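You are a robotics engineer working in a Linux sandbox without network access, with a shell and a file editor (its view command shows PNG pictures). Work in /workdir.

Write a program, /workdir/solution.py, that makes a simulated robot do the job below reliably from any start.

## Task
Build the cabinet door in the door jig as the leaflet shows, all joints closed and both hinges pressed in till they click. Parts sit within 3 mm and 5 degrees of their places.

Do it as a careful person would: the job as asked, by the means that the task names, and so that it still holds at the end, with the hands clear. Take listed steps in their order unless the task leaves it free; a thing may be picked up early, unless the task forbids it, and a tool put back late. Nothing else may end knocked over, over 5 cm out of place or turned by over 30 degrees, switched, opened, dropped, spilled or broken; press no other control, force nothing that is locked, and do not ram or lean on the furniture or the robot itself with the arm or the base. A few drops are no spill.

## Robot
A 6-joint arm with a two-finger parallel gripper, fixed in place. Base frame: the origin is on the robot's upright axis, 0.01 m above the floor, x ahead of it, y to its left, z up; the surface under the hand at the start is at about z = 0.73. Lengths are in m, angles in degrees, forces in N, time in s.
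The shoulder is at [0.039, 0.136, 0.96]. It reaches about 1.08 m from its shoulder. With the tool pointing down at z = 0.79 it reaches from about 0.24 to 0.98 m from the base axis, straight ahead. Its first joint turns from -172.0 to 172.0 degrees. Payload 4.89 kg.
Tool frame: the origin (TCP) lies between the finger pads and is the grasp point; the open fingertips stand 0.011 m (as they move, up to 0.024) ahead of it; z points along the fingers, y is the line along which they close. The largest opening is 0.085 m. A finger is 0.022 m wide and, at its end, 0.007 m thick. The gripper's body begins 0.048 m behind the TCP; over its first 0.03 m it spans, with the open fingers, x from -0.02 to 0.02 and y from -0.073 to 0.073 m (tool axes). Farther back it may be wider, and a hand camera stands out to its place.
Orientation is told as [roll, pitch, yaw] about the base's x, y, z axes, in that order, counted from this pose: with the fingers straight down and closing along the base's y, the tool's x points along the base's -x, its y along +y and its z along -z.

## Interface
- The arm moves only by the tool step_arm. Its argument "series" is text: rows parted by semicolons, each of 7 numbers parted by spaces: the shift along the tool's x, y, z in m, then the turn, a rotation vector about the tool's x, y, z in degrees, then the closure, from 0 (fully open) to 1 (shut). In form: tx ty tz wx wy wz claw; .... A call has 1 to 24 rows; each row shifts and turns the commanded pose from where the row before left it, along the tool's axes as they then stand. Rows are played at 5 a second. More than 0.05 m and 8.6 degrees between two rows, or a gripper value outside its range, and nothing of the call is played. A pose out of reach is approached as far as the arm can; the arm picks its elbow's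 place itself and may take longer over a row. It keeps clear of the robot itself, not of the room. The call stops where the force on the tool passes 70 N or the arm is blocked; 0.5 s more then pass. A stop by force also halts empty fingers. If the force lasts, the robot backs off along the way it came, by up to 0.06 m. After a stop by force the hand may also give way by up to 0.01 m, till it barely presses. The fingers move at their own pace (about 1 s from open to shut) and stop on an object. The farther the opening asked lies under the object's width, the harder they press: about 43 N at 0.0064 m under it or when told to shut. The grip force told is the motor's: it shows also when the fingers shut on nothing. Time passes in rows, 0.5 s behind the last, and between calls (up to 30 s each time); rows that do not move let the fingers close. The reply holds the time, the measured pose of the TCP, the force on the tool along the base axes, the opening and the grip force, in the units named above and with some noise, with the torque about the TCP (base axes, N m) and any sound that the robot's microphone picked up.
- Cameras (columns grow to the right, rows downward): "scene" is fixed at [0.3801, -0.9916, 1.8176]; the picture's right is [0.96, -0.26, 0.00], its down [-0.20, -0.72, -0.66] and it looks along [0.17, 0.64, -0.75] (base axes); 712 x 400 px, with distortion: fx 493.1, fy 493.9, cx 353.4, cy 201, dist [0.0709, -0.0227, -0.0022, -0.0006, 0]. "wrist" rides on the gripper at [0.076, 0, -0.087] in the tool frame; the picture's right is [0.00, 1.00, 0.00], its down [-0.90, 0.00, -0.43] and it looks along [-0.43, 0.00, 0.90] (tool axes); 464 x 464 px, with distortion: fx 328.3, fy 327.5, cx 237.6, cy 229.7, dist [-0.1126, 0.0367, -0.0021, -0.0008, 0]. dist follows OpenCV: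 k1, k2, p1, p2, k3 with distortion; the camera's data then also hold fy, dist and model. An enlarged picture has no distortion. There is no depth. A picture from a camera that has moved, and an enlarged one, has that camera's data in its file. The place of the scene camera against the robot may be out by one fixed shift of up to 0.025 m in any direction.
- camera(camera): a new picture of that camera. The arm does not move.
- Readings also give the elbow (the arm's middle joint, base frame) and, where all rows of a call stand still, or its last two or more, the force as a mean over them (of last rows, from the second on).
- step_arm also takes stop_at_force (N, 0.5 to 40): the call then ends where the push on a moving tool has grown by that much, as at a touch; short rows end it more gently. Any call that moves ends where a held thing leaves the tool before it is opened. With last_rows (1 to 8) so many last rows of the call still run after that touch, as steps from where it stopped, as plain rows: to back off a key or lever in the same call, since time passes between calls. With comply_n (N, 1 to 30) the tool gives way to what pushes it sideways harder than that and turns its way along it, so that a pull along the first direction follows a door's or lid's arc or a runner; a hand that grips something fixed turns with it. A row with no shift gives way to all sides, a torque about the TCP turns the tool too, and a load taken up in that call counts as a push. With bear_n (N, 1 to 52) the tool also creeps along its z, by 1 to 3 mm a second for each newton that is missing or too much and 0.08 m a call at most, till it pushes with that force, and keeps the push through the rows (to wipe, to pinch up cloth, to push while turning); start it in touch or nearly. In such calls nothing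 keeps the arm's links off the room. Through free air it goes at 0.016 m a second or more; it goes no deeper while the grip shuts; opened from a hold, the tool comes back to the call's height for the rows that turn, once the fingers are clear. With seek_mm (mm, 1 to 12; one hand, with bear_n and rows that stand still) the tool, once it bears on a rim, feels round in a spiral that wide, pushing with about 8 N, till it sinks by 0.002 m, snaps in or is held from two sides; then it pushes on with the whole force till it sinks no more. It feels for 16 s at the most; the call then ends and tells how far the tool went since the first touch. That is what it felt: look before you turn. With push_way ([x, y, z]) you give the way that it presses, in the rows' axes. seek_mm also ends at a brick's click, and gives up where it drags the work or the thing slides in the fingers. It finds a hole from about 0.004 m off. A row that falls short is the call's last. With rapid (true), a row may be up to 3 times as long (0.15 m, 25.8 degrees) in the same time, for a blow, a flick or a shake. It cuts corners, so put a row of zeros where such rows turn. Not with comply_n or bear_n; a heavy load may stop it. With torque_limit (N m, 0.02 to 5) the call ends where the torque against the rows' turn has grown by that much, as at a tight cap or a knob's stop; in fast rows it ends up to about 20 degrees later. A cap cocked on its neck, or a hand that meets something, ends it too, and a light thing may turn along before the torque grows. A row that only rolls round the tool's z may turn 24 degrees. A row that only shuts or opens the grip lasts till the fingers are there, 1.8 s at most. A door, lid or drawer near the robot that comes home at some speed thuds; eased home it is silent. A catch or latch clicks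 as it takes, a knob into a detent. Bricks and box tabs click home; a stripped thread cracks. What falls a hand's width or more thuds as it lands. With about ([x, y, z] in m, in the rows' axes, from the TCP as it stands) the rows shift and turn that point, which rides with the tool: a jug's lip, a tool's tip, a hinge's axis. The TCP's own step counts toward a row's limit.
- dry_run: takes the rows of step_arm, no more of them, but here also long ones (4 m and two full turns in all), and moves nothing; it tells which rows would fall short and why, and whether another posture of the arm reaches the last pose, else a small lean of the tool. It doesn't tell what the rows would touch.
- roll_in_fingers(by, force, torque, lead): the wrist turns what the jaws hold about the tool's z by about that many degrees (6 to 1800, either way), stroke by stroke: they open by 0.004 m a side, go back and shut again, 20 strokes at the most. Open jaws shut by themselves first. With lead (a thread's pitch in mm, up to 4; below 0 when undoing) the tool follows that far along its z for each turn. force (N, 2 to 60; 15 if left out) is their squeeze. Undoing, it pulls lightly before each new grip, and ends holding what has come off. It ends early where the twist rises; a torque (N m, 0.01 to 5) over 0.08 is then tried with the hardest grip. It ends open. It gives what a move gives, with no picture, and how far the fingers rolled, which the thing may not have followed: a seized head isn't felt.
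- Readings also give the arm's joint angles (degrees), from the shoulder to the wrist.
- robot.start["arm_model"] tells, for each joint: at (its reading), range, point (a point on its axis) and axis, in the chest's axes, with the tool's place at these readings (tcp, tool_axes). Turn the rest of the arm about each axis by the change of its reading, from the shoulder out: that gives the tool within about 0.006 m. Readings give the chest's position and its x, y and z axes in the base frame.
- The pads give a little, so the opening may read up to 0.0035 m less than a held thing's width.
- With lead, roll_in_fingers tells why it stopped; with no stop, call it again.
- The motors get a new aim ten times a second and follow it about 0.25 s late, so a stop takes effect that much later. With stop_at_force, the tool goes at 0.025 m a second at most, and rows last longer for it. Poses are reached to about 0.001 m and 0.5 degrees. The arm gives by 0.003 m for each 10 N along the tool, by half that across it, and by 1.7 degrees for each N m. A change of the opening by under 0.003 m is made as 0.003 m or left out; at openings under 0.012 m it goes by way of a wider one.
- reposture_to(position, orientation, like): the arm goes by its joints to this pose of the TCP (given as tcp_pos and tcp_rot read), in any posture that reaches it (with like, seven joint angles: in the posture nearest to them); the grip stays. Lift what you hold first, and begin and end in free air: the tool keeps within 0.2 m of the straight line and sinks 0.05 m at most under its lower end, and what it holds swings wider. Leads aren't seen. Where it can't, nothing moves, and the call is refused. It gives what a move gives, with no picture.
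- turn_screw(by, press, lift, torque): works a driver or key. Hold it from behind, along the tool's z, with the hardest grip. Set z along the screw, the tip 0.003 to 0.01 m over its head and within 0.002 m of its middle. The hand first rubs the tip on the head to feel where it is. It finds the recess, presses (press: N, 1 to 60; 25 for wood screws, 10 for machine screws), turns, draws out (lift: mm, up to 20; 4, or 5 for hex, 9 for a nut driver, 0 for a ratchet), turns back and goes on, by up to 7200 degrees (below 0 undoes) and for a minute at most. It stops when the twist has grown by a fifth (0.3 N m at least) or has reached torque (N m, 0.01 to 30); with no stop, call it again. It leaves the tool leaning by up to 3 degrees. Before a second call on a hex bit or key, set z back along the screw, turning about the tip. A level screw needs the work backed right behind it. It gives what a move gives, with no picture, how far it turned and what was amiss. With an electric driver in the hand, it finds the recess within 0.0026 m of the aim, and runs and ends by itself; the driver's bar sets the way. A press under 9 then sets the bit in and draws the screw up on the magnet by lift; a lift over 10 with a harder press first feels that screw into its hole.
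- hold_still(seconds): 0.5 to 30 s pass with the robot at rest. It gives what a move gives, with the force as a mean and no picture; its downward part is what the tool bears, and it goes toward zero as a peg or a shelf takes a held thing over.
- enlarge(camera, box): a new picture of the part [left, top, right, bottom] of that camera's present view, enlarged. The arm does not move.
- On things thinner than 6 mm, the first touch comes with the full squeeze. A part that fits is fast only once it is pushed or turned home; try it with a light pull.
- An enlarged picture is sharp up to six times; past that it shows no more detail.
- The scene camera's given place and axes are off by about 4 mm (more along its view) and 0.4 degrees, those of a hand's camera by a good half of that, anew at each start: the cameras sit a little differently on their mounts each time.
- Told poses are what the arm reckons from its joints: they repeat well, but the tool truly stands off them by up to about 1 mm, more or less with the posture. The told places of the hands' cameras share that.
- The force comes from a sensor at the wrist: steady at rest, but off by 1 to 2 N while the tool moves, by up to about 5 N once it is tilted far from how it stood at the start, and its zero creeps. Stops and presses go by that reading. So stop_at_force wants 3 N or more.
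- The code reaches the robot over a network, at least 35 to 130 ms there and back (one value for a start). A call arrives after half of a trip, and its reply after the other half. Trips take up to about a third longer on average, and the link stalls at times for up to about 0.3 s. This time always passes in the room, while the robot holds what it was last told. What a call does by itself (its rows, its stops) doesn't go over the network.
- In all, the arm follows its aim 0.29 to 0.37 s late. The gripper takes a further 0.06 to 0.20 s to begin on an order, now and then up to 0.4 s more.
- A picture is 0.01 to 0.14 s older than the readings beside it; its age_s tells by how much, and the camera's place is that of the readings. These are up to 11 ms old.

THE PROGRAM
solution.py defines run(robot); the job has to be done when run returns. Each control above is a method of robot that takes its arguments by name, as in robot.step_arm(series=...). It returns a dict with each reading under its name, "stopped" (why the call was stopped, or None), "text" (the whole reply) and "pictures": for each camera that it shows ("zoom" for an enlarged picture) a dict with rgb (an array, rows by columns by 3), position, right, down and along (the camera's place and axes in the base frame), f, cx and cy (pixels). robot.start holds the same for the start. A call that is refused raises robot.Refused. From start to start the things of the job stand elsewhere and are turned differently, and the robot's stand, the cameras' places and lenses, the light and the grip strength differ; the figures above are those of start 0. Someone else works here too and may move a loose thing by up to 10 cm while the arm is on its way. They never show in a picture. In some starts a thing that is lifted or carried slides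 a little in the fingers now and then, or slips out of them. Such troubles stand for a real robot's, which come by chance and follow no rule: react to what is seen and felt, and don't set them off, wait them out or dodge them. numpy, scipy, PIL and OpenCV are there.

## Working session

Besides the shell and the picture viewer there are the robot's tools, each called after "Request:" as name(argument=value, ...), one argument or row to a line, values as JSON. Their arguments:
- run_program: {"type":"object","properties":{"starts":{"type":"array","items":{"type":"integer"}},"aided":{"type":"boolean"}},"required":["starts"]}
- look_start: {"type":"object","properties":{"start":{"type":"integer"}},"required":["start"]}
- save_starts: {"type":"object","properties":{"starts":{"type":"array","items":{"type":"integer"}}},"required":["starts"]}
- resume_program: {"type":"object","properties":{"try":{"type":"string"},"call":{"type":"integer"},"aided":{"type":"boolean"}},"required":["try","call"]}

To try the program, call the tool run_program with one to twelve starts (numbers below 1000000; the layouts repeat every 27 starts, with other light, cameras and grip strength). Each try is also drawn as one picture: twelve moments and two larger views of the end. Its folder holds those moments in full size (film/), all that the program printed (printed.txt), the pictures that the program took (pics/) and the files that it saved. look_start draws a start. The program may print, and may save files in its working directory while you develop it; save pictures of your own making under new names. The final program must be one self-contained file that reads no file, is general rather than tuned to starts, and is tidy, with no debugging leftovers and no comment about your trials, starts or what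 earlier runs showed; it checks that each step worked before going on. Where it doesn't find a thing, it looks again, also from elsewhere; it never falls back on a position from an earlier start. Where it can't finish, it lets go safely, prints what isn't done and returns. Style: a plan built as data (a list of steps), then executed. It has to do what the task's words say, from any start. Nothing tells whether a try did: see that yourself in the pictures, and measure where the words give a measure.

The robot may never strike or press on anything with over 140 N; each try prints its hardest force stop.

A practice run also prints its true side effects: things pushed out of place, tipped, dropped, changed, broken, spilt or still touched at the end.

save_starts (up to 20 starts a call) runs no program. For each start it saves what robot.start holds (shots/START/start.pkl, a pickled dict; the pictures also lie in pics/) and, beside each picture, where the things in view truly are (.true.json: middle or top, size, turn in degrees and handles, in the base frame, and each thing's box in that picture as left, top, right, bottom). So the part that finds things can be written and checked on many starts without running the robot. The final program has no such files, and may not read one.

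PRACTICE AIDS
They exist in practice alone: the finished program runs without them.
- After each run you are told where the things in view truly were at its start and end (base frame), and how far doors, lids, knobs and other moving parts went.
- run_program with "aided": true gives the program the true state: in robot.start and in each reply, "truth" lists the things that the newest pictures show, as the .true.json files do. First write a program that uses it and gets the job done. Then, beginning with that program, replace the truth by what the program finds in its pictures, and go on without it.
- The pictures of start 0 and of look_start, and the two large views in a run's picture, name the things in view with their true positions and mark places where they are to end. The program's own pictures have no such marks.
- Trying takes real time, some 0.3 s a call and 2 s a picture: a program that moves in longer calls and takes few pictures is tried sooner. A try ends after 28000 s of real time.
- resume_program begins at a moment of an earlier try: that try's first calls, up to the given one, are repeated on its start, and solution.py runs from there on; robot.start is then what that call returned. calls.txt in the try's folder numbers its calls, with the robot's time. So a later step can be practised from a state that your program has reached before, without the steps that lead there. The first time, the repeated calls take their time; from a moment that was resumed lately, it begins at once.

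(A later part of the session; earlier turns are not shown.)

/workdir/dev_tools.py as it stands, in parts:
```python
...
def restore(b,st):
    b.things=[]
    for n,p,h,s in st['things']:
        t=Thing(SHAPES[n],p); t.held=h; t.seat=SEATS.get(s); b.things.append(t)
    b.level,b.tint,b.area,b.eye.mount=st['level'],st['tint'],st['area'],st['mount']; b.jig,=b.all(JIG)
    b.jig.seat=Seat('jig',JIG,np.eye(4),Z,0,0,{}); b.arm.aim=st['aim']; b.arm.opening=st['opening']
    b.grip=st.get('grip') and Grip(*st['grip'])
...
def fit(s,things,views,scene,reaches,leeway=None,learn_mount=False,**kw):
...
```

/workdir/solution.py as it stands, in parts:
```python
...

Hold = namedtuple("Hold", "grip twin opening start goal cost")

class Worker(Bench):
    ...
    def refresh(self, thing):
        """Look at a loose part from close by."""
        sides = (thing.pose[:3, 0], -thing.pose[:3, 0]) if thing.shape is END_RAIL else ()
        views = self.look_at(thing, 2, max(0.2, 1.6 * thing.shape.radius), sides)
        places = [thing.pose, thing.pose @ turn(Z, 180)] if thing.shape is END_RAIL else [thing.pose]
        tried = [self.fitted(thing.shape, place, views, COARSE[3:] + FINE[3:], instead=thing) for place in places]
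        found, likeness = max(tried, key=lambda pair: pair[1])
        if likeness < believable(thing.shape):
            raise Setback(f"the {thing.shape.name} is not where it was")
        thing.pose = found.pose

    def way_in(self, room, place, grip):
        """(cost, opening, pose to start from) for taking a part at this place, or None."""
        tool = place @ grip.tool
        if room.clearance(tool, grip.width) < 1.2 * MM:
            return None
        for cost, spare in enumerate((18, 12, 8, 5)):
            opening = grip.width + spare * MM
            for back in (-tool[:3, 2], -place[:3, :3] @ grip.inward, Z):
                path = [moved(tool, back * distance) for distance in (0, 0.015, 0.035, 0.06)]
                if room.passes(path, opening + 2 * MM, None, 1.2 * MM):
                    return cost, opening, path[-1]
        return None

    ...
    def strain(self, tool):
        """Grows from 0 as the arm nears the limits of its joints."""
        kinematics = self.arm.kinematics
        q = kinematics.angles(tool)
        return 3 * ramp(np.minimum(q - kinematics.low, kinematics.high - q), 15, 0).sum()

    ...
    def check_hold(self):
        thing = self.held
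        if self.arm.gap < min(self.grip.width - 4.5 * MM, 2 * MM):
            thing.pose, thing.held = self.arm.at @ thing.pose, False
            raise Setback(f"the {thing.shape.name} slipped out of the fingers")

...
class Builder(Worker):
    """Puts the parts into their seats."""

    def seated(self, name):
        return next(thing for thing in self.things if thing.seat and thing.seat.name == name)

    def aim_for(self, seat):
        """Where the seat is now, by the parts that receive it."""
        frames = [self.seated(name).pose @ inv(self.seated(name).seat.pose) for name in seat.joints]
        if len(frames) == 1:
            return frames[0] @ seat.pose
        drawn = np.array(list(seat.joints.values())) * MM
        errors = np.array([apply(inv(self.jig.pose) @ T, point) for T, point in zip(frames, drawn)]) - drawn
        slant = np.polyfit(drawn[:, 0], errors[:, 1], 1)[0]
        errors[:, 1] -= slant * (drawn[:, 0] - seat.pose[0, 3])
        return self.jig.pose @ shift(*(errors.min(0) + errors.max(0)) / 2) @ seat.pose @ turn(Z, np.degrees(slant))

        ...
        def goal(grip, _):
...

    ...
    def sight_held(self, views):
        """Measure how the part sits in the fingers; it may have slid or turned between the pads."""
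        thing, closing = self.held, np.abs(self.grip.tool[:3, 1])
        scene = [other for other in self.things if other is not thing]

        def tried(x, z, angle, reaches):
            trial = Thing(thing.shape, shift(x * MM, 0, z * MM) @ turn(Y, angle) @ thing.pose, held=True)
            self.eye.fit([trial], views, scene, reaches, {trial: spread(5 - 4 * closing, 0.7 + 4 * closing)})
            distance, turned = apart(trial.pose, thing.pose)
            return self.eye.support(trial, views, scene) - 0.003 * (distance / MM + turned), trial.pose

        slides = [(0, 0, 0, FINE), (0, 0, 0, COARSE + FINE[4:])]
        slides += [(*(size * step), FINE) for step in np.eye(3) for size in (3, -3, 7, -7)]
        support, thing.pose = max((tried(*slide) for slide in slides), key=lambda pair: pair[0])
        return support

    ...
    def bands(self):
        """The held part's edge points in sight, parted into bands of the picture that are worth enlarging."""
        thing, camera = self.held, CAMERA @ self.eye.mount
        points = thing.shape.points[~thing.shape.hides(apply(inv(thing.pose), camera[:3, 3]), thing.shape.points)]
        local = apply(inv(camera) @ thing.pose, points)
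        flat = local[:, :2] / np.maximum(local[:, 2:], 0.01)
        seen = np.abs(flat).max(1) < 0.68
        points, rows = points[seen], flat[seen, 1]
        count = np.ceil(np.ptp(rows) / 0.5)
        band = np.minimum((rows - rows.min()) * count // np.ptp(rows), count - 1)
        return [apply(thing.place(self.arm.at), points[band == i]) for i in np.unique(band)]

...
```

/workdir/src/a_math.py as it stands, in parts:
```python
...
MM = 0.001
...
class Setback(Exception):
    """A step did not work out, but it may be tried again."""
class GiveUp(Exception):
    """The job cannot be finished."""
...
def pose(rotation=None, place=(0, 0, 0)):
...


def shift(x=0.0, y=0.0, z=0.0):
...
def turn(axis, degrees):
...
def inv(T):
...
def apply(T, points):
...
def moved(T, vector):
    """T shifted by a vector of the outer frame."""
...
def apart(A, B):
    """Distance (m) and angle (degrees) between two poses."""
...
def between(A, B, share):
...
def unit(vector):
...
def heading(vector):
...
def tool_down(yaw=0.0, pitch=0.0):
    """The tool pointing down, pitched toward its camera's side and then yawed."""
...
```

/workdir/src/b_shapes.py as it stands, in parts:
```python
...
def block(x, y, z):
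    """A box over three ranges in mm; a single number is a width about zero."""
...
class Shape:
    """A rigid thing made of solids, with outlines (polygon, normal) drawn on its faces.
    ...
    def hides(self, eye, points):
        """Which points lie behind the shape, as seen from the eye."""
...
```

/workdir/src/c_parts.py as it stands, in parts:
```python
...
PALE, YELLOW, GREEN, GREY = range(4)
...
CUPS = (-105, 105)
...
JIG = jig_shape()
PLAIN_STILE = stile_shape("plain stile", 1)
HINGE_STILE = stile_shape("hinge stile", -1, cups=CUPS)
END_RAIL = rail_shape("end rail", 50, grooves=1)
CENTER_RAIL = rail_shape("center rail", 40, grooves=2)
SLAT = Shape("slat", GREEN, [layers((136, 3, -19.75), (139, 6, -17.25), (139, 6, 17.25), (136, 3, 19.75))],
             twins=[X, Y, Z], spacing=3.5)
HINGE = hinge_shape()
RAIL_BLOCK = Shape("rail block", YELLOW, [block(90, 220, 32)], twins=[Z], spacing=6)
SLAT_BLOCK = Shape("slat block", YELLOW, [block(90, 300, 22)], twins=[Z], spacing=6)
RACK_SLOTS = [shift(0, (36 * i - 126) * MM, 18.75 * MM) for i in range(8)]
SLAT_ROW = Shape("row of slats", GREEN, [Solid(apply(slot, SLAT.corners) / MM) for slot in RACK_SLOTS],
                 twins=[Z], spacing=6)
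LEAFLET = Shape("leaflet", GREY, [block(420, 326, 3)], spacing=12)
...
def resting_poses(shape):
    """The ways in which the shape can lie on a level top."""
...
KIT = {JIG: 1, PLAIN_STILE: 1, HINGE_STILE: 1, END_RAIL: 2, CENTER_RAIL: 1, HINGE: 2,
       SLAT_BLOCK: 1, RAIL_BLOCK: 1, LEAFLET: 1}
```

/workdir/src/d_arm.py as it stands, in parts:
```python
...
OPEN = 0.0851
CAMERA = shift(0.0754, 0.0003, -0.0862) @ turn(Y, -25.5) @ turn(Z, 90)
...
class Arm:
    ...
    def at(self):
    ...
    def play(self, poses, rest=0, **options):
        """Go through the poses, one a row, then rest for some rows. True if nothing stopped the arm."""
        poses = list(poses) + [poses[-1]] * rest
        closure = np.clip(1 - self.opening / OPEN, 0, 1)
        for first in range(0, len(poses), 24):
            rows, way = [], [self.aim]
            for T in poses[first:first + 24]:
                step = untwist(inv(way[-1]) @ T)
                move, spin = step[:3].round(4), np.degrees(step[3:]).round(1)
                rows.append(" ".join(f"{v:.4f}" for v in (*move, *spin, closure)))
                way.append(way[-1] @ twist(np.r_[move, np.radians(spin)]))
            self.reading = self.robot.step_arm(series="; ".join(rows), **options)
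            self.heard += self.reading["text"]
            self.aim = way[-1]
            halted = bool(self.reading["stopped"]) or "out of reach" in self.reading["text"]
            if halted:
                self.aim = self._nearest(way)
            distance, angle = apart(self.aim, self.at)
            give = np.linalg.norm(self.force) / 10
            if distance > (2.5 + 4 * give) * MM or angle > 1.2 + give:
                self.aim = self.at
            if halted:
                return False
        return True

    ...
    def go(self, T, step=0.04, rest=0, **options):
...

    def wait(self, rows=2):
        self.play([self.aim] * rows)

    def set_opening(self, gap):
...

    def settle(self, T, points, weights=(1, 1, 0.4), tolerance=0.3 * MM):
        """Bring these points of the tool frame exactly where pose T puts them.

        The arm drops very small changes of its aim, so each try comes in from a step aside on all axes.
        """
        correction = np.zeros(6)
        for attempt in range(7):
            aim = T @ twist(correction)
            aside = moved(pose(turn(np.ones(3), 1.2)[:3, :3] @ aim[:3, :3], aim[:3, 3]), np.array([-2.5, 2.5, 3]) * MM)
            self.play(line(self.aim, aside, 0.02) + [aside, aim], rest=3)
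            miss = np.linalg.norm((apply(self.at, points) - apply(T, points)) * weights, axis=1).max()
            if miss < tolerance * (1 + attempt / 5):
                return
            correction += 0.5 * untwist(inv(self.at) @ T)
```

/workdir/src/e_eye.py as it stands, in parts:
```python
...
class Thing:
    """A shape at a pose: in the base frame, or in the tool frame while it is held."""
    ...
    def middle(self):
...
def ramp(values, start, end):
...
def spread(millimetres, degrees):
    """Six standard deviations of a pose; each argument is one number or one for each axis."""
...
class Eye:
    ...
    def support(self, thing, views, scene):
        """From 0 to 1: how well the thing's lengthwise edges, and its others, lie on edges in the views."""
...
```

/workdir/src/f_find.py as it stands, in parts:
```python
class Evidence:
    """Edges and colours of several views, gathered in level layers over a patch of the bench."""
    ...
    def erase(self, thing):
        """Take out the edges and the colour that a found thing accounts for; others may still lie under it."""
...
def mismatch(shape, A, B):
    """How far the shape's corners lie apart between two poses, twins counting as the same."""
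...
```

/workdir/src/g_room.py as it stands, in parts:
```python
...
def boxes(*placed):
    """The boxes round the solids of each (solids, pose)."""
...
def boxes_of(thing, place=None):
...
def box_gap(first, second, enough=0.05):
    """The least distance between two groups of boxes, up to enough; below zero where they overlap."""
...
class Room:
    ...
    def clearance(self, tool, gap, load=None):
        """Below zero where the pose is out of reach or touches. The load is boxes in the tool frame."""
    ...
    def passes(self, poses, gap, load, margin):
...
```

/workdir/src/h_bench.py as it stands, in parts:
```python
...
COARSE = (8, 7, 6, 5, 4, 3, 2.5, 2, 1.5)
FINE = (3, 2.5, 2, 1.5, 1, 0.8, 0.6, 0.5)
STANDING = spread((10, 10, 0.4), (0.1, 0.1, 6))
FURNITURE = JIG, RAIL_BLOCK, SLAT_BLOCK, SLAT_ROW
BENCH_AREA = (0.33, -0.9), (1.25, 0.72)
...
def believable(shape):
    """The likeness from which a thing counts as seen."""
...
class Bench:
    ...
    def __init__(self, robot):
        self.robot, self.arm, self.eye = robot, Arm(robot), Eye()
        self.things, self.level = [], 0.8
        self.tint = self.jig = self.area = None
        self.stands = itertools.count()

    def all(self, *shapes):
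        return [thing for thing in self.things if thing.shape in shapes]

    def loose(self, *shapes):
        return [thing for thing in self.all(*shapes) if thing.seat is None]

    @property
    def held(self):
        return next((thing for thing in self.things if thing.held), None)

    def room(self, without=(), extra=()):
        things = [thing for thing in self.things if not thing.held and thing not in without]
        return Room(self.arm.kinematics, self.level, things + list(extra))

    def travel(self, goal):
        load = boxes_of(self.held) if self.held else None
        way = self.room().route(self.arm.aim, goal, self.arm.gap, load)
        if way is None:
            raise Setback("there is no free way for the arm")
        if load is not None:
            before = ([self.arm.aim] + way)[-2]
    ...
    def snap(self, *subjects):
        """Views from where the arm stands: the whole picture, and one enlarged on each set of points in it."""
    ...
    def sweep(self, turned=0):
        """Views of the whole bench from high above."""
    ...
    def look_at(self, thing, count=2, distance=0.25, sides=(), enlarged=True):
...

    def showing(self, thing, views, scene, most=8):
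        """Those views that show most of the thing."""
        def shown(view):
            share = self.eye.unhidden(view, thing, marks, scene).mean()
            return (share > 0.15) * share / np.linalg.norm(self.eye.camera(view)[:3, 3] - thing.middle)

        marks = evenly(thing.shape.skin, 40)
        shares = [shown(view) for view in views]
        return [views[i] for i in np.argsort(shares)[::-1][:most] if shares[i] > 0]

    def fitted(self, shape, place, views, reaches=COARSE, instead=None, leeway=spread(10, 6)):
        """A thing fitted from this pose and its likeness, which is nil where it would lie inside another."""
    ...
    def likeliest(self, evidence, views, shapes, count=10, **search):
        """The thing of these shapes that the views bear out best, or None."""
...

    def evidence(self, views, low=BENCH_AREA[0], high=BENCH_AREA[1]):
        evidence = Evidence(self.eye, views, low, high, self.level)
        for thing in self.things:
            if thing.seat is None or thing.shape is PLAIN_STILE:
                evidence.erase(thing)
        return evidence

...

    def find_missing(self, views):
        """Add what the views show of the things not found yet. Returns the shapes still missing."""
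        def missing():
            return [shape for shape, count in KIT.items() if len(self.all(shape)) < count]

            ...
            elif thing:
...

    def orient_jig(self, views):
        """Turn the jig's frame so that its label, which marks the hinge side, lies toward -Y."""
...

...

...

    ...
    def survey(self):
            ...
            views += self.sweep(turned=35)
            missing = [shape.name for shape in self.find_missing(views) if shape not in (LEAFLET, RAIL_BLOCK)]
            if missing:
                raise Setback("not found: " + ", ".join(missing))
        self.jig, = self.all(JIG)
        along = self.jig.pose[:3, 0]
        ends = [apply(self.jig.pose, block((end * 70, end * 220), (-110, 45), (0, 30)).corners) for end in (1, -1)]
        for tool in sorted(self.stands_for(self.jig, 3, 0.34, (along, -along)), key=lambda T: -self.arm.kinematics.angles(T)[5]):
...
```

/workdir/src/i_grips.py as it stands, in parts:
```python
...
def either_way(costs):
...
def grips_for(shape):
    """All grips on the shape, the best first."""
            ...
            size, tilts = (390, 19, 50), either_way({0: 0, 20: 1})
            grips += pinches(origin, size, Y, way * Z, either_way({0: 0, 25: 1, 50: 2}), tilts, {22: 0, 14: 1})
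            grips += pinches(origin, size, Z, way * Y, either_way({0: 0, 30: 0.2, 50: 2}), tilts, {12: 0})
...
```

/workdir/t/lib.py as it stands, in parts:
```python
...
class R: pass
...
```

View /workdir/t/a.png

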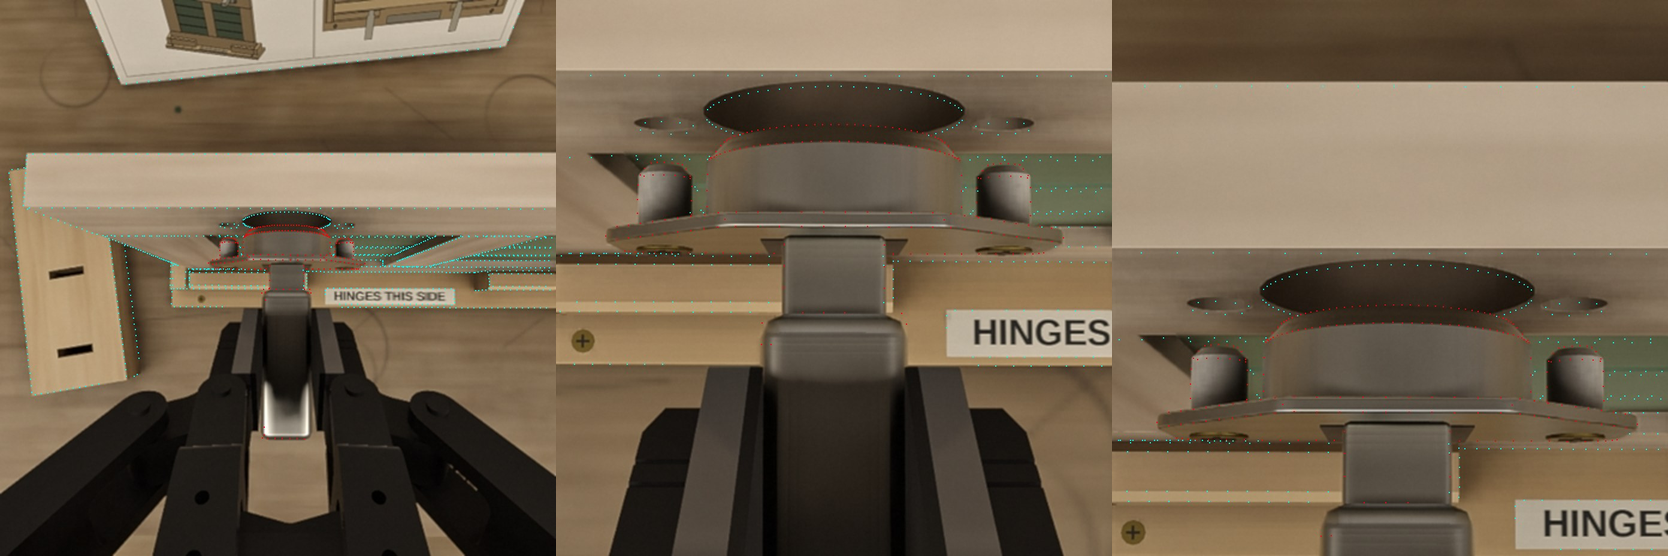

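```bash
cd /workdir
python3 - <<'E'
p='/workdir/src/d_arm.py'; s=open(p).read()
s=s.replace('''            give = np.linalg.norm(self.force) / 10
            if distance > (2.5 + 4 * give) * MM or angle > 1.2 + give:
''','''            slack = np.linalg.norm(self.force) / 10 + (0 if rest > 1 and first + 24 >= len(poses) else 0.5)
            if distance > (0.9 + 4 * slack) * MM or angle > 0.6 + 1.5 * slack:
''')
s=s.replace('''    @property
    def angles(self):
        return np.delete''','''    @property
    def torque(self):
        return np.array(self.reading["wrist_torque"])

    @property
    def angles(self):
        return np.delete''')
s=s.replace('''    def wait(self, rows=2):''','''    def feed(self, way, legs, force):
        """Go along a way by legs of (length, step) in mm. False if the push grew by the force before the end."""
        counts = [(length, round(length / step)) for length, step in legs]
        gone = np.cumsum([length / count for length, count in counts for _ in range(count)])
        return self.play([moved(self.aim, way * length * MM) for length in gone], stop_at_force=force)

    def wait(self, rows=2):''')
open(p,'w').write(s)

p='/workdir/src/c_parts.py'; s=open(p).read()
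s=s.replace('''       SLAT_BLOCK: 1, RAIL_BLOCK: 1, LEAFLET: 1}
''','''       SLAT: 8, SLAT_BLOCK: 1, RAIL_BLOCK: 1, LEAFLET: 1}

# A part goes into its seat along a way, over a stroke (mm) from its first touch at the joints (mm, by the
# seats that receive it). The hand may let go of it where no more than the coast (mm) is left.
Seat = namedtuple("Seat", "name shape pose way stroke coast joints")


def seats():
    yield Seat("jig", JIG, np.eye(4), -Z, 0, 0, {})
    yield Seat("plain stile", PLAIN_STILE, shift(z=0.025), -Z, 28, 0, {"jig": (0, 0, 28)})
    for name, shape, x in (("center rail", CENTER_RAIL, 0), ("left rail", END_RAIL, -170), ("right rail", END_RAIL, 170)):
        yield Seat(name, shape, shift(x * MM, 0, 0.122) @ turn(Z, 180 * (x > 0)), -Z, 22, 0, {"plain stile": (x, 0, 50)})
    for bay, side in (("left", -1), ("right", 1)):
        joints = {f"{bay} rail": (side * 152, 0, 216), "center rail": (side * 13, 0, 216)}
        for i, foot in enumerate(41 + 39.5 * np.arange(4)):
            yield Seat(f"{bay} slat {i + 1}", SLAT, shift(side * 0.0825, 0, (foot + 19.75) * MM), -Z, 216 - foot, 182 - foot, joints)
    tenons = {"left rail": (-170, 0, 216), "center rail": (0, 0, 216), "right rail": (170, 0, 216)}
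    yield Seat("hinge stile", HINGE_STILE, shift(z=0.219), -Z, 22, 17, tenons)
    for name, x in zip(("left hinge", "right hinge"), CUPS):
        yield Seat(name, HINGE, shift(x * MM, -0.0095, 0.2215), Y, 11.3, 0, {"hinge stile": (x, -9.5, 221.5)})


SEATS = {seat.name: seat for seat in seats()}
''')
open(p,'w').write(s)

p='/workdir/src/h_bench.py'; s=open(p).read()
a=s.index('    def find_missing'); b=s.index('    def orient_jig')
s=s[:a]+'''    def missing(self):
        return [shape for shape, count in KIT.items() if len(self.all(shape)) < count]

    def add_rack(self, row, views):
        """Add the slat block and its slats. The row found may be out by a slot: its end slats tell."""
        def ends_seen(place):
            return min(self.fitted(SLAT, place @ RACK_SLOTS[i], views, COARSE[3:])[1] for i in (0, -1))

        place = max((row.pose @ shift(y=slots * 36 * MM) for slots in (0, 1, -1)), key=ends_seen)
        self.things += [Thing(SLAT_BLOCK, place)] + [Thing(SLAT, place @ slot) for slot in RACK_SLOTS]

    def find_missing(self, views):
        """Add what the views show of the things not found yet. Returns the names of needed ones still missing."""
        evidence = self.evidence(views)
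        if SLAT_BLOCK in self.missing() and (row := self.likeliest(evidence, views, [SLAT_ROW], 8)):
            self.add_rack(row, views)
        searches = [([shape], {"count": 5, "postures": resting_poses(shape)[:1]}) for shape in (HINGE_STILE, PLAIN_STILE, JIG, RAIL_BLOCK)]
        searches += [([LEAFLET], {"count": 4, "yaws": (-135, -45)}), ([HINGE_STILE, PLAIN_STILE], {})]
        searches += [([END_RAIL, CENTER_RAIL], {}), ([HINGE], {"count": 20}), ([SLAT], {"count": 20})]
        for shapes, search in searches:
            while thing := self.likeliest(evidence, views, [shape for shape in shapes if shape in self.missing()], **search):
                self.things.append(thing)
                evidence.erase(thing)
        return [shape.name for shape in self.missing() if shape not in (LEAFLET, RAIL_BLOCK)]

    def forget_moved(self, views):
        """Forget the loose things that the views ought to show and do not."""
        for thing in self.loose(*PARTS, RAIL_BLOCK):
            if len(self.showing(thing, views, [other for other in self.things if other is not thing], least=0.6)) > 1:
                if self.fitted(thing.shape, thing.pose, views, FINE, instead=thing)[1] < 0.5 * believable(thing.shape):
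                    self.things.remove(thing)

    def lose(self, thing, why):
        """Strike a part off, to be looked for again about where it was."""
        self.things.remove(thing)
        self.last_seen = apply(thing.place(self.arm.at), thing.shape.middle)
        raise Setback(f"the {thing.shape.name} {why}")

    def find_again(self):
        """Look for lost parts: round where one was last seen, then all over the bench."""
        spot = Thing(HINGE, shift(*self.last_seen[:2], self.level + 0.02))
        for look in (lambda: self.look_at(spot, 5, 0.36, enlarged=False), self.sweep, lambda: self.sweep(turned=35)):
            views = look()
            self.forget_moved(views)
            missing = self.find_missing(views)
            if not missing:
                self.last_seen = None
                return
        raise GiveUp("not found again: " + ", ".join(missing))

'''+s[b:]
s=s.replace('''    def evidence(self, views, low=BENCH_AREA[0], high=BENCH_AREA[1]):
        evidence = Evidence(self.eye, views, low, high, self.level)''','''    def evidence(self, views):
        evidence = Evidence(self.eye, views, *BENCH_AREA, self.level)''')
s=s.replace('''            missing = [shape.name for shape in self.find_missing(views) if shape not in (LEAFLET, RAIL_BLOCK)]
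            if missing:
''','''            if missing := self.find_missing(views):
''')
s=s.replace('''        self.jig, = self.all(JIG)
        along''','''        self.jig, = self.all(JIG)
        self.jig.seat = SEATS["jig"]
        along''')
s=s.replace("def showing(self, thing, views, scene, most=8):","def showing(self, thing, views, scene, least=0.15, most=8):").replace("(share > 0.15)","(share > least)")
s=s.replace('"""Those views that show most of the thing."""','"""Those views that show the thing best, and at least this share of it."""')
s=s.replace("self.tint = self.jig = self.area = None","self.tint = self.jig = self.area = self.last_seen = None")
s=s.replace("FURNITURE = JIG","PARTS = PLAIN_STILE, HINGE_STILE, END_RAIL, CENTER_RAIL, SLAT, HINGE\nFURNITURE = JIG")
open(p,'w').write(s)

p='/workdir/src/i_grips.py'; s=open(p).read()
s=s.replace("either_way({0: 0, 25: 1, 50: 2}), tilts, {22: 0, 14: 1})","either_way({30: 0, 0: 1, 50: 2}), tilts, {22: 0, 14: 1})")
open(p,'w').write(s)
E
cat > src/j_hands.py <<'E'
# ---------------------------------------------------------------- taking and putting

Hold = namedtuple("Hold", "grip twin opening start goal cost")
SMALL_PARTS = END_RAIL, CENTER_RAIL, HINGE


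class Worker(Bench):
    """Takes loose parts up, keeps an eye on them in the hand and puts them down."""

    def __init__(self, robot):
        super().__init__(robot)
        self.grip = self.taken_from = None
        self.rack_drawn = 0.0

    # ---- choosing a hold

    def way_in(self, room, place, grip):
        """(cost, opening, pose to start from) for taking a part at this place, or None."""
        tool = place @ grip.tool
        if tool[2, 2] > -0.3 or room.clearance(tool, grip.width) < 1.2 * MM:
            return None
        for cost, spare in enumerate((18, 12, 8, 5)):
            opening = grip.width + spare * MM
            for back in (-tool[:3, 2], -place[:3, :3] @ grip.inward, Z):
                path = [moved(tool, back * distance) for distance in (0, 0.015, 0.035, 0.06)]
                if room.passes(path, opening + 2 * MM, None, 1.2 * MM):
                    return cost + self.strain(tool), opening, path[-1]
        return None

    def strain(self, tool):
        """Grows from 0 as the arm nears the limits of its joints."""
        kinematics = self.arm.kinematics
        q = kinematics.angles(tool)
        return 2 * ramp(np.minimum(q - kinematics.low, kinematics.high - q), 10, 0).sum()

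    def best_hold(self, thing, goal_for, place=None, limit=np.inf):
        """The best way to take the thing, or None. goal_for(grip) gives (cost, the thing's goal) or None."""
        room, place = self.room(without=[thing]), thing.pose if place is None else place
        best = None
        for grip in grips_for(thing.shape):
            if grip.cost >= limit:
                break
            ending = goal_for(grip)
            for twin in thing.shape.twins if ending and grip.cost + ending[0] < limit else ():
                entry = self.way_in(room, place @ twin, grip)
                if entry and grip.cost + entry[0] + ending[0] < limit:
                    limit = grip.cost + entry[0] + ending[0]
                    best = Hold(grip, twin, *entry[1:], ending[1], limit)
        return best

    def free_places(self, thing):
        """Poses in which the thing would lie well clear of all else on the bench, the handiest first."""
        rack, = self.all(SLAT_BLOCK)
        lanes = [Thing(SLAT_BLOCK, rack.pose @ shift(y=y)) for y in (-0.15, 0.15)]
        others, places = self.room(without=[thing], extra=lanes).things, []
        posture = resting_poses(thing.shape)[0]
        posture = shift(*-apply(posture, thing.shape.middle)[:2]) @ posture
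        for x, y, yaw in itertools.product(np.arange(0.45, 0.95, 0.035), np.arange(-0.6, 0.6, 0.035), range(0, 360, 30)):
            place = shift(x, y, self.level) @ turn(Z, yaw) @ posture
            outside = (apply(place, thing.shape.corners)[:, :2] @ self.area[:, :2].T + self.area[:, 2]).max()
            if outside < 0.25 * thing.shape.radius and (gap := box_gap(boxes_of(thing, place), others)) > 0.015:
                places.append((np.linalg.norm(place[:3, 3] - thing.middle) - 12 * gap + 4 * max(outside, 0), place))
        return [place for _, place in sorted(places, key=lambda pair: pair[0])]

    def onto(self, thing, places):
        """The goal_for of best_hold for putting the thing down at one of these (cost, place)."""
        room = self.room(without=[thing])

        def goal_for(grip):
            for cost, place in places:
                if entry := self.way_in(room, place, grip):
                    return cost + entry[0], place
            return None

        return goal_for

    def covering(self, shape, place, but=None):
        """The loose small parts that are in the way of lifting a shape from this place, the highest first."""
        def blocks(other):
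            gaps = [box_gap(boxes((shape.solids, moved(place, up * MM * Z))), boxes_of(other)) for up in (0, 6, 14, 25, 45)]
            return min(gaps) < min(gaps[0], 0) - 2 * MM

        return sorted((other for other in self.loose(*SMALL_PARTS) if other is not but and blocks(other)), key=lambda other: -other.middle[2])

    # ---- taking

    def refresh(self, thing):
        """Look at a loose part from close by."""
        shape = thing.shape
        sides = (thing.pose[:3, 0], -thing.pose[:3, 0]) if shape is END_RAIL else ()
        views = self.look_at(thing, 2, max(0.2, 1.6 * shape.radius), sides)
        places = [thing.pose, thing.pose @ turn(Z, 180)] if shape is END_RAIL else [thing.pose]
        tried = [self.fitted(shape, place, views, reaches, instead=thing) for place in places for reaches in (FINE, COARSE + FINE[4:])]
        found, likeness = max(tried, key=lambda pair: pair[1])
        if likeness < believable(shape):
            self.lose(thing, "is not where it was")
        thing.pose = found.pose

    def grasp(self, thing, hold):
        arm, grip, shape = self.arm, hold.grip, thing.shape
        thing.pose = thing.pose @ hold.twin
        arm.opening = hold.opening
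        self.travel(hold.start)
        found, likeness = self.fitted(shape, thing.pose, self.snap(), FINE, instead=thing, leeway=spread(0.7, 0.5))
        if likeness < 0.7 * believable(shape) or mismatch(shape, found.pose, thing.pose) > 4 * MM:
            raise Setback(f"the {shape.name} does not lie under the fingers")
        thing.pose = found.pose
        tool = thing.pose @ grip.tool
        arm.go(between(arm.aim, tool, 0.4))
        if not arm.go(tool, 4 * MM, rest=1, stop_at_force=10):
            arm.go(hold.start)
            raise Setback(f"the fingers met something beside the {shape.name}")
        arm.set_opening(0)
        if not -4 * MM < arm.gap - grip.width < 2 * MM:
            arm.set_opening(max(hold.opening, arm.gap + 4 * MM))
            arm.go(hold.start)
            raise Setback(f"the fingers missed the {shape.name}")
        self.grip, self.taken_from = grip, thing.pose
        thing.pose, thing.held = inv(arm.at) @ thing.pose, True
        pads = inv(grip.tool)
        thing.pose = moved(thing.pose, Y * (apply(pads, grip.tool[:3, 3]) - apply(thing.pose, grip.tool[:3, 3])))

    def take(self, thing, hold):
        self.grasp(thing, hold)
        arm, room, load = self.arm, self.room(), boxes_of(thing)
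        path = [moved(arm.aim, height * MM * Z) for height in (0, 3, 8, 16, 30, 45, 55)]
        arm.play(path[:2] + [T for T in path[2:] if room.clearance(T, arm.gap, load) > -0.02])
        self.check_hold()

    # ---- holding

    def check_hold(self):
        if self.arm.gap < 2 * MM:
            self.lose(self.held, "slipped out of the fingers")

    def bands(self):
        """The held part's edge points in sight, parted into bands of the picture that are worth enlarging."""
        thing, camera = self.held, CAMERA @ self.eye.mount
        points = thing.shape.points[~thing.shape.hides(apply(inv(thing.pose), camera[:3, 3]), thing.shape.points)]
        local = apply(inv(camera) @ thing.pose, points)
        flat = local[:, :2] / np.maximum(local[:, 2:], 0.01)
        seen = np.abs(flat).max(1) < 0.68
        points, rows = points[seen], flat[seen, 1]
        count = np.ceil(np.ptp(rows) / 0.5)
        band = np.minimum((rows - rows.min()) * count // np.ptp(rows), count - 1)
        return [apply(thing.place(self.arm.at), points[band == i]) for i in np.unique(band)]

    def sight_held(self, views):
        """Measure how the part sits in the fingers; it may have slid or turned between the pads."""
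        thing, closing = self.held, np.abs(self.grip.tool[:3, 1])
        scene = [other for other in self.things if other is not thing]

        def tried(x, z, angle, reaches):
            trial = Thing(thing.shape, shift(x * MM, 0, z * MM) @ turn(Y, angle) @ thing.pose, held=True)
            self.eye.fit([trial], views, scene, reaches, {trial: spread(5 - 4 * closing, 0.7 + 4 * closing)})
            distance, turned = apart(trial.pose, thing.pose)
            return self.eye.support(trial, views, scene) - 0.003 * (distance / MM + turned), trial.pose

        slides = [(0, 0, 0, FINE), (0, 0, 0, COARSE + FINE[4:])]
        slides += [(*(size * step), FINE) for step in np.eye(3) for size in (3, -3, 7, -7)]
        support, thing.pose = max((tried(*slide) for slide in slides), key=lambda pair: pair[0])
        return support

    # ---- putting down

    def let_go(self, spare=10 * MM):
        """Open the fingers and draw them back."""
        thing, arm = self.held, self.arm
        thing.pose, thing.held = arm.at @ thing.pose, False
        arm.set_opening(min(OPEN, max(self.grip.width, arm.gap) + spare))
        arm.play([arm.aim @ shift(z=-back * MM) for back in (4, 10, 18, 30, 50)], rest=2)

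    def put_down(self, place):
        thing, arm = self.held, self.arm
        self.travel(moved(place, 0.04 * Z) @ inv(thing.pose))
        self.check_hold()
        self.sight_held(self.snap())
        arm.go(moved(place, 0.016 * Z) @ inv(thing.pose), 0.015, rest=2)
        arm.feed(-Z, [(10, 3), (10, 1.5)], 5)
        self.check_hold()
        self.let_go()

    def slide_rack(self):
        """Draw the slat block near while some of its slats are out of reach, and slide it back afterwards."""
        rack, = self.all(SLAT_BLOCK)
        slats = [slat for slat in self.loose(SLAT) if box_gap(boxes_of(slat), boxes_of(rack)) < -6 * MM]
        inward = -rack.pose[:3, 1] * np.sign(rack.pose[:3, 1] @ rack.middle)

        def in_reach(drawn, spare):
            tools = [moved(tool_down(heading(rack.pose[:3, 0]) % 180), slat.middle + (drawn - self.rack_drawn) * inward + 0.03 * Z)
                     for slat in slats]
            return all(self.arm.kinematics.angles(tool, -spare) is not None for tool in tools)

        if not slats or in_reach(self.rack_drawn, 6) and (self.rack_drawn < 0.01 or not in_reach(0, 8)):
            return
        length = next((drawn for drawn in np.arange(0, 0.15, 0.01) if in_reach(drawn, 10 if drawn else 8)), 0.15) - self.rack_drawn
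        handle = max(slats, key=lambda slat: slat.middle @ inward)
        self.refresh(handle)
        hold = self.best_hold(handle, lambda grip: (0, None))
        if hold is None:
            raise Setback("the slat block cannot be slid along")
        self.grasp(handle, hold)
        before = self.arm.at[:3, 3]
        self.arm.feed(inward * np.sign(length), [(abs(length) / MM, 5)], 25)
        self.arm.go(moved(self.arm.aim, -2 * MM * inward * np.sign(length)))
        gone = (self.arm.at[:3, 3] - before) @ inward
        self.let_go()
        self.rack_drawn += gone
        for thing in {rack, *slats} - {handle}:
            thing.pose = moved(thing.pose, gone * inward)
        views = self.look_at(rack, 2, 0.33)
        self.eye.fit(slats, views, self.things, COARSE, {slat: spread((5, 3, 0.5), (0.3, 0.3, 2)) for slat in slats})
        if np.median([self.eye.likeness(slat, views, self.things) for slat in slats]) < believable(SLAT):
            self.lose(handle, "did not take its block along")


E
cat > src/k_build.py <<'E'
# ---------------------------------------------------------------- building

HOVER = 5
FAIR_COST = 6
DOOR = Shape("room for the door", PALE, [block(400, 40, (0, 250))], spacing=30)


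class Builder(Worker):
    """Puts the parts into their seats."""

    def seated(self, name):
        return next((thing for thing in self.things if thing.seat is SEATS[name]), None)

    # ---- fetching

    def coast(self, seat, grip_tool, gap, room):
        """How far (mm) before the seat the hand has to stop with this grip, or None if that is too far."""
        place, way = self.jig.pose @ seat.pose, self.jig.pose[:3, :3] @ seat.way
        for left in (*np.arange(0, seat.coast, 4), seat.coast):
            last = moved(place, -way * left * MM) @ grip_tool
            beyond = moved(last, way * (4 if left < seat.coast else 0) * MM)
            if room.passes([beyond, last @ shift(z=-0.025), last @ shift(z=-0.05)], gap + 5 * MM, None, 1 * MM):
                return left
        return None

    def into(self, seat, thing):
        """The goal_for of best_hold for a seat. Grips that keep the joint out of the camera's sight cost more."""
        place, way = self.jig.pose @ seat.pose, self.jig.pose[:3, :3] @ seat.way
        joint = apply(self.jig.pose, np.mean(list(seat.joints.values()), 0) * MM)
        room, known = self.room(without=[thing]), {}

        def judged(grip):
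            hovers = [moved(place, -way * (seat.stroke + out) * MM) @ grip.tool for out in (HOVER, 25)]
            left = self.coast(seat, grip.tool, grip.width, room) if room.passes(hovers, grip.width, None, 2 * MM) else None
            if left is None:
                return None
            sight = unit(apply(inv(hovers[0] @ CAMERA), joint))[1]
            if seat.shape in (PLAIN_STILE, HINGE_STILE, HINGE):
                blind = grip.tool[:3, 0] @ grip.tool[:3, 3] > 0.01
            else:
                blind = ramp(sight, 0.3, 0.5) + ramp(-sight, 0.45, 0.6)
            return self.strain(hovers[0]) + (FAIR_COST if seat.shape is HINGE else 4) * blind + left / 100, place

        def goal_for(grip):
            if id(grip) not in known:
                known[id(grip)] = judged(grip)
            return known[id(grip)]

        return goal_for

    def hold_aside(self, thing, goal_for):
        """A hold for laying the thing where it can be taken well for its seat, or None."""
        free, places = self.free_places(thing), []
        for place in free[:400]:
            alike = sum(apart(place, other)[1] < 5 for _, other in places)
            if alike < 2 and (hold := self.best_hold(thing, goal_for, place, limit=FAIR_COST - 2)):
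                places.append((hold.cost, place))
            if len(places) == 10:
                break
        return self.best_hold(thing, self.onto(thing, sorted(places, key=lambda pair: pair[0]) + [(8, place) for place in free[:60:4]]))

    def seat_for(self, thing):
        """The next empty seat that takes such a part."""
        return next(seat for seat in SEATS.values() if seat.shape is thing.shape and not self.seated(seat.name))

    def move_aside(self, thing, waiting=()):
        """(part, hold) for laying the thing aside, or for first laying aside what hinders that; or None."""
        hindering = self.covering(thing.shape, thing.pose, but=thing)
        if not set(hindering) - set(waiting) and thing.shape in SMALL_PARTS:
            if hold := self.hold_aside(thing, self.into(self.seat_for(thing), thing)):
                return thing, hold
        gaps = {other: box_gap(boxes_of(thing), boxes_of(other)) for other in self.loose(*SMALL_PARTS) if other is not thing}
        for other in hindering + [other for other in sorted(gaps, key=gaps.get) if gaps[other] < 0.02]:
            if other not in waiting and (move := self.move_aside(other, (thing, *waiting))):
                return move
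        return None

    def next_move(self, seat):
        """(part, hold, whether it goes to the seat or aside) for the next thing to do toward filling the seat."""
        door = boxes((DOOR.solids, self.jig.pose))
        for other in sorted(self.loose(*SMALL_PARTS), key=lambda other: -other.middle[2]):
            if seat.shape is PLAIN_STILE and box_gap(boxes_of(other), door) < 0 and (move := self.move_aside(other)):
                return *move, False
        parts = sorted(self.loose(seat.shape), key=lambda part: -np.linalg.norm(part.middle[:2]))
        best, limit = None, np.inf
        for part in parts:
            if not self.covering(part.shape, part.pose, but=part) and (hold := self.best_hold(part, self.into(seat, part), limit=limit)):
                best, limit = (part, hold, True), hold.cost - (3 if part.shape is SLAT else 0.5)
        if best is None or best[1].cost > FAIR_COST:
            for part in parts:
                if self.laid_aside.count(part) < 3 and (move := self.move_aside(part)):
                    return *move, False
        if best is None:
            self.lose(parts[0], "cannot be gripped as it lies")
        return best

    def fetch(self, seat):
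        """Take a part for the seat, after laying aside what is in the way or lies awkwardly."""
        if seat.shape is SLAT:
            self.slide_rack()
        seen = None
        for _ in range(20):
            thing, hold, to_seat = self.next_move(seat)
            if thing is not seen:
                self.refresh(thing)
                seen = thing
                continue
            self.take(thing, hold)
            if to_seat:
                return
            self.laid_aside.append(thing)
            self.put_down(hold.goal)
            seen = None
        raise Setback(f"no {seat.shape.name} came to lie handy")

    # ---- lining up

    def aim_for(self, seat):
        """Where the seat is now, by the parts that receive it."""
        frames = [self.seated(name).pose @ inv(SEATS[name].pose) for name in seat.joints]
        if len(frames) == 1:
            return frames[0] @ seat.pose
        drawn = np.array(list(seat.joints.values())) * MM
        errors = np.array([apply(inv(self.jig.pose) @ T, point) for T, point in zip(frames, drawn)]) - drawn
        slant = np.polyfit(drawn[:, 0], errors[:, 1], 1)[0]
        errors[:, 1] -= slant * (drawn[:, 0] - seat.pose[0, 3])
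        return self.jig.pose @ shift(*(errors.min(0) + errors.max(0)) / 2) @ seat.pose @ turn(Z, np.degrees(slant))

    def sight_door(self, views):
        """Fit the frame built so far. Returns what turns true poses into those the arm reckons in this posture."""
        built = [thing for thing in self.things if thing.seat and thing.shape not in (SLAT, HINGE)]
        leeway = {thing: spread((0.7, 0.45, 0.2), 0.12) for thing in built}
        leeway[self.jig] = spread(1e-4, 1e-5)
        for thing in built:
            thing.pose = self.jig.pose @ thing.seat.pose
        off = self.eye.fit(built, views, self.things, FINE, leeway, sway=spread(0.6, 0.1))
        camera = self.eye.camera(views[-1])
        return camera @ inv(off) @ inv(camera)

    def line_up(self, seat, nudge):
        """Bring the held part just before its seat, seeing it with the parts that receive it. Returns its goal."""
        thing, arm = self.held, self.arm
        way = self.jig.pose[:3, :3] @ seat.way
        drawn = np.array(list(seat.joints.values())) * MM
        tips = apply(inv(seat.pose), drawn + seat.way * seat.stroke * MM)
        tolerance = (0.8 if seat.shape is SLAT else 0.45) * MM
        for attempt in range(5):
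            self.check_hold()
            views = self.snap(*self.bands(), *[apply(self.jig.pose, point + block(50, 24, 40).corners) for point in drawn])
            self.sight_held(views)
            place = self.sight_door(views) @ self.aim_for(seat) @ nudge
            hover = moved(place, -way * (seat.stroke + HOVER) * MM)
            miss = apply(hover, tips) - apply(thing.place(arm.at), tips)
            aside = np.linalg.norm(np.cross(miss, way), axis=1).max()
            if aside < tolerance * (1 + attempt / 3) and np.abs(miss @ way).max() < 1.5 * MM:
                break
            arm.settle(hover @ inv(thing.pose), apply(thing.pose, tips), way, 0.7 * tolerance)
        return place

    # ---- joining

    def lower(self, seat, nudge):
        """Try to slide the held part down into its seat. True if it may be let go."""
        thing, arm = self.held, self.arm
        place = self.line_up(seat, nudge)
        start, force, torque = arm.aim, arm.force, arm.torque
        coast = self.coast(seat, inv(thing.pose), self.grip.width, self.room())
        coast = seat.coast if coast is None else coast

        def left():
            return (thing.place(arm.at)[2, 3] - place[2, 3]) / MM

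        length = left() - coast + (0 if coast else 4)
        entry = min(length, HOVER + 6)
        landing = 0 if coast else 8
        arm.feed(-Z, [(entry, 1.5), (length - entry - landing, 4), (landing, 1.5)], 4 if seat.coast else 8)
        arm.wait()
        self.check_hold()
        hangs_free = np.linalg.norm(arm.force - force) < 3 and np.linalg.norm(arm.torque - torque) < 0.2
        if left() < coast + 2 and (hangs_free or not coast):
            return True
        arm.go(start, 6 * MM, rest=2)
        return False

    def press(self, seat, nudge):
        """Try to push the held hinge into its bore till it clicks, following the door as it leans back."""
        thing, arm, way = self.held, self.arm, self.jig.pose[:3, 1]
        tip = shift(y=seat.stroke * MM)
        place = self.line_up(seat, nudge @ shift(z=0.4 * MM) @ tip @ turn(X, -3.5) @ inv(tip))
        start, force, arm.heard = arm.aim, arm.force, ""

        def push():
            return (force - arm.force) @ way

        def advance(length):
            gone = ((arm.aim @ thing.pose)[:3, 3] - (start @ thing.pose)[:3, 3]) @ way + length * MM
            arm.go(moved(start @ thing.pose @ turn(X, -0.11 * push()), way * gone) @ inv(thing.pose), 2 * MM)

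        arm.feed(way, [(42, 1.5)], 5)
        if (thing.place(arm.at)[:3, 3] - place[:3, 3]) @ way > 10 * MM:
            for _ in range(24):
                if "snap" in arm.heard or push() > 48 or arm.gap < 2 * MM:
                    break
                advance(3)
        for _ in range(20):
            if push() < 1.5:
                break
            advance(-np.clip(push() / 2, 2.5, 6))
        self.check_hold()
        if "snap" in arm.heard:
            return True
        arm.go(start, 3 * MM, rest=2)
        return False

    def install(self, name):
        """Fetch a part for this seat, join it and see that it sits there."""
        seat = SEATS[name]
        if not self.seated(name):
            if self.held and self.held.shape is not seat.shape:
                self.put_down(self.taken_from)
            if not self.held:
                self.fetch(seat)
            thing, way = self.held, self.jig.pose[:3, :3] @ seat.way
            self.travel(moved(self.jig.pose @ seat.pose, -way * (seat.stroke + 25) * MM) @ inv(thing.pose))
            join = self.press if seat.shape is HINGE else self.lower
            if not any(join(seat, nudge) for nudge in nudges(seat)):
                self.put_down(self.taken_from)
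                raise Setback(f"the {name} would not go in")
            self.let_go(5 * MM if abs(self.arm.at[2, 1]) > 0.7 else 12 * MM)
            thing.seat, thing.pose = seat, self.jig.pose @ seat.pose
        self.inspect(self.seated(name))

    def inspect(self, thing):
        views = self.look_at(thing, 1, max(0.22, 1.6 * thing.shape.radius), [-self.jig.pose[:3, 1]])
        self.sight_door(views)
        self.eye.fit([thing], views, self.things, FINE, {thing: spread(1, 0.5)})
        return self.eye.support(thing, views, self.things), self.eye.likeness(thing, views, self.things)

    def recover(self):
        """Get into a state from which a step can be tried again."""
        arm = self.arm
        arm.wait(3)
        if self.held:
            self.check_hold()
        if self.last_seen is not None:
            self.find_again()

    def stand_clear(self):
        if self.held:
            self.put_down(self.taken_from)
        self.arm.opening = OPEN
        self.travel(moved(tool_down(), (0.45, 0.15, 1.15)))


def nudges(seat):
    """Small changes of the aim, in the part's frame, to try one after the other."""
    across = np.cross(seat.way, X)
    steps = [1.5 * across, -1.5 * across, 2 * X, -2 * X, 3 * across, -3 * across]
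    if seat.shape is PLAIN_STILE:
        steps = [2 * X, -2 * X, 4 * X, -4 * X, *steps[:2]]
    turns = [turn(Z, 0.6), turn(Z, -0.6)] if seat.shape is HINGE_STILE else []
    return [np.eye(4), np.eye(4), *turns, *[shift(*step * MM) for step in steps]]


E
cat > src/l_plan.py <<'E'
# ---------------------------------------------------------------- the plan

Step = namedtuple("Step", "title action arguments")
TRIES = 7
PLAN = [
    Step("find the jig and the parts", Builder.survey, ()),
    *[Step(f"fit the {name}", Builder.install, (name,)) for name in list(SEATS)[1:]],
    Step("take the hand away", Builder.stand_clear, ()),
]


def carry_out(builder, step):
    for attempt in range(TRIES):
        try:
            if attempt:
                builder.recover()
            return step.action(builder, *step.arguments)
        except (Setback, builder.robot.Refused) as why:
            print(f"{step.title}: {why}")
    raise GiveUp(f"too many setbacks")


def run(robot):
    builder = Builder(robot)
    for index, step in enumerate(PLAN):
        try:
            carry_out(builder, step)
        except GiveUp as why:
            print(f"Stopped: {why}. Not done: " + "; ".join(left.title for left in PLAN[index:]))
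            return
    print("The door is built.")
E
python3 - <<'E'
p='/workdir/src/j_hands.py'; s=open(p).read()
s=s.replace('''        self.rack_drawn = 0.0
''','''        self.rack_drawn, self.laid_aside = 0.0, []
''')
s=s.replace('''        pads = inv(grip.tool)
        thing.pose = moved(thing.pose, Y * (apply(pads, grip.tool[:3, 3]) - apply(thing.pose, grip.tool[:3, 3])))
''','''        thing.pose = moved(thing.pose, -Y * (thing.pose @ grip.tool)[1, 3])
''')
open(p,'w').write(s)
p='/workdir/src/d_arm.py'; s=open(p).read()
s=s.replace('''    def settle(self, T, points, weights=(1, 1, 0.4), tolerance=0.3 * MM):
        """Bring these points of the tool frame exactly where pose T puts them.
''','''    def settle(self, T, points, way, tolerance):
        """Bring these points of the tool frame where pose T puts them, most exactly across a way.
''')
s=s.replace("* weights, axis=1)","* (1 - 0.7 * np.abs(way)), axis=1)")
open(p,'w').write(s)
E
cat > t/p1.py <<'E'
# offline dry plan: python3 t/p1.py N...
exec(open('/workdir/t/lib.py').read())
for a in sys.argv[1:]:
    st=pickle.load(open(f't/state{a}.pkl' if a.isdigit() else a,'rb')); r=R(); r.start=dict(pickle.load(open('shots/0/start.pkl','rb')),arm_model=st['model']); b=Builder(r); restore(b,st)
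    corners = np.vstack([apply(t.pose, t.shape.corners) for t in b.things]); b.area=ConvexHull(corners[corners[:, 2] < b.level + 0.02, :2]).equations
    out=[]
    for name,seat in list(SEATS.items())[1:]:
        if seat.shape is SLAT: t=b.loose(SLAT)[0]; t.seat=seat; t.pose=b.jig.pose@seat.pose; continue
        for i in range(8):
            t0=time.time()
            try: t,h,ok=b.next_move(seat)
            except Setback as e: out.append(f'!!{name}: {e}'); t=Thing(seat.shape,b.jig.pose@seat.pose); t.seat=seat; b.things.append(t); break
            out.append((name if ok else 'ASIDE '+t.shape.name+str((h.goal[:2,3]).round(2)))+' %.1f'%h.cost+(' (%.0fs)'%(time.time()-t0) if time.time()-t0>2 else ''))
            t.pose=h.goal
            if ok: t.seat=seat; break
            b.laid_aside.append(t)
    print(a,'; '.join(out),flush=True)
E
sed -i "s/b.jig.seat=Seat('jig',JIG,np.eye(4),Z,0,0,{})/b.jig.seat=SEATS['jig']/" dev_tools.py
(python3 t/p1.py 0 1 2 3 4 5 > t/o1 2>&1 & python3 t/p1.py 6 7 8 9 10 11 > t/o2 2>&1; wait); cat t/o1 t/o2
```

```text
0 plain stile 0.0; center rail 4.0; left rail 0.0; ASIDE end rail[0.83 0.35] 3.0 (3s); right rail 0.0; hinge stile 0.4; left hinge 0.7; right hinge 1.5
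1 ASIDE end rail[ 0.87 -0.04] 0.0; plain stile 0.0; !!center rail: the center rail cannot be gripped as it lies; left rail 2.8; ASIDE cup hinge[0.62 0.36] 4.6; right rail 2.0; hinge stile 0.4; left hinge 1.1; right hinge 2.5
2 plain stile 0.0; center rail 2.0; left rail 0.4; ASIDE end rail[ 0.94 -0.04] 4.0 (4s); right rail 0.0; hinge stile 0.4; left hinge 1.4; right hinge 2.0
3 ASIDE end rail[ 0.87 -0.07] 0.0; plain stile 0.0; center rail 0.2; left rail 0.0; right rail 0.0; hinge stile 0.4; left hinge 1.0; right hinge 2.5
4 ASIDE end rail[ 0.94 -0.25] 0.0; plain stile 0.0; center rail 0.0; left rail 0.4; !!right rail: the end rail cannot be gripped as it lies; hinge stile 0.4; left hinge 1.2; right hinge 0.0
5 ASIDE end rail[ 0.94 -0.11] 0.2; plain stile 0.0; center rail 0.7; left rail 0.0; right rail 0.5; hinge stile 0.4; left hinge 1.6; right hinge 2.0
6 ASIDE end rail[ 0.87 -0.39] 0.1; plain stile 0.0; center rail 0.0; left rail 2.0; ASIDE end rail[ 0.87 -0.39] 0.4 (3s); right rail 0.0; hinge stile 0.4; left hinge 0.0; right hinge 1.2
7 plain stile 0.0; center rail 0.0; left rail 5.1; ASIDE end rail[0.8  0.35] 4.7 (3s); right rail 0.0; hinge stile 0.4; left hinge 2.5; !!right hinge: the cup hinge cannot be gripped as it lies
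8 plain stile 0.0; center rail 2.9; left rail 2.0; right rail 2.3; hinge stile 0.4; ASIDE cup hinge[0.81 0.36] 9.5; ASIDE cup hinge[0.79 0.37] 8.5; ASIDE cup hinge[0.75 0.37] 8.5; ASIDE cup hinge[0.64 0.12] 9.0; ASIDE cup hinge[0.62 0.09] 8.5; ASIDE cup hinge[0.62 0.05] 8.0; left hinge 6.5; right hinge 0.0
9 plain stile 0.0; center rail 0.0; left rail 0.0; right rail 0.0; hinge stile 0.4; left hinge 1.6; right hinge 2.0
10 ASIDE center rail[ 0.9  -0.28] 0.0; plain stile 0.0; center rail 0.0; left rail 0.4; right rail 0.4; hinge stile 0.4; ASIDE cup hinge[0.78 0.31] 9.5; ASIDE cup hinge[0.78 0.31] 9.5; ASIDE cup hinge[0.78 0.31] 9.5; ASIDE cup hinge[0.68 0.33] 8.5; ASIDE cup hinge[0.65 0.35] 8.5; ASIDE cup hinge[0.64 0.35] 8.5; left hinge 8.1; right hinge 1.5
11 ASIDE center rail[ 0.83 -0.21] 0.0; plain stile 0.0; center rail 0.0; left rail 0.2; right rail 1.4; hinge stile 0.4; ASIDE cup hinge[0.64 0.46] 9.5; ASIDE cup hinge[0.66 0.44] 9.5; ASIDE cup hinge[0.65 0.4 ] 8.5; ASIDE cup hinge[0.55 0.3 ] 8.5; ASIDE cup hinge[0.57 0.29] 8.5; ASIDE cup hinge[0.54 0.29] 8.5; left hinge 6.5; right hinge 0.0
```

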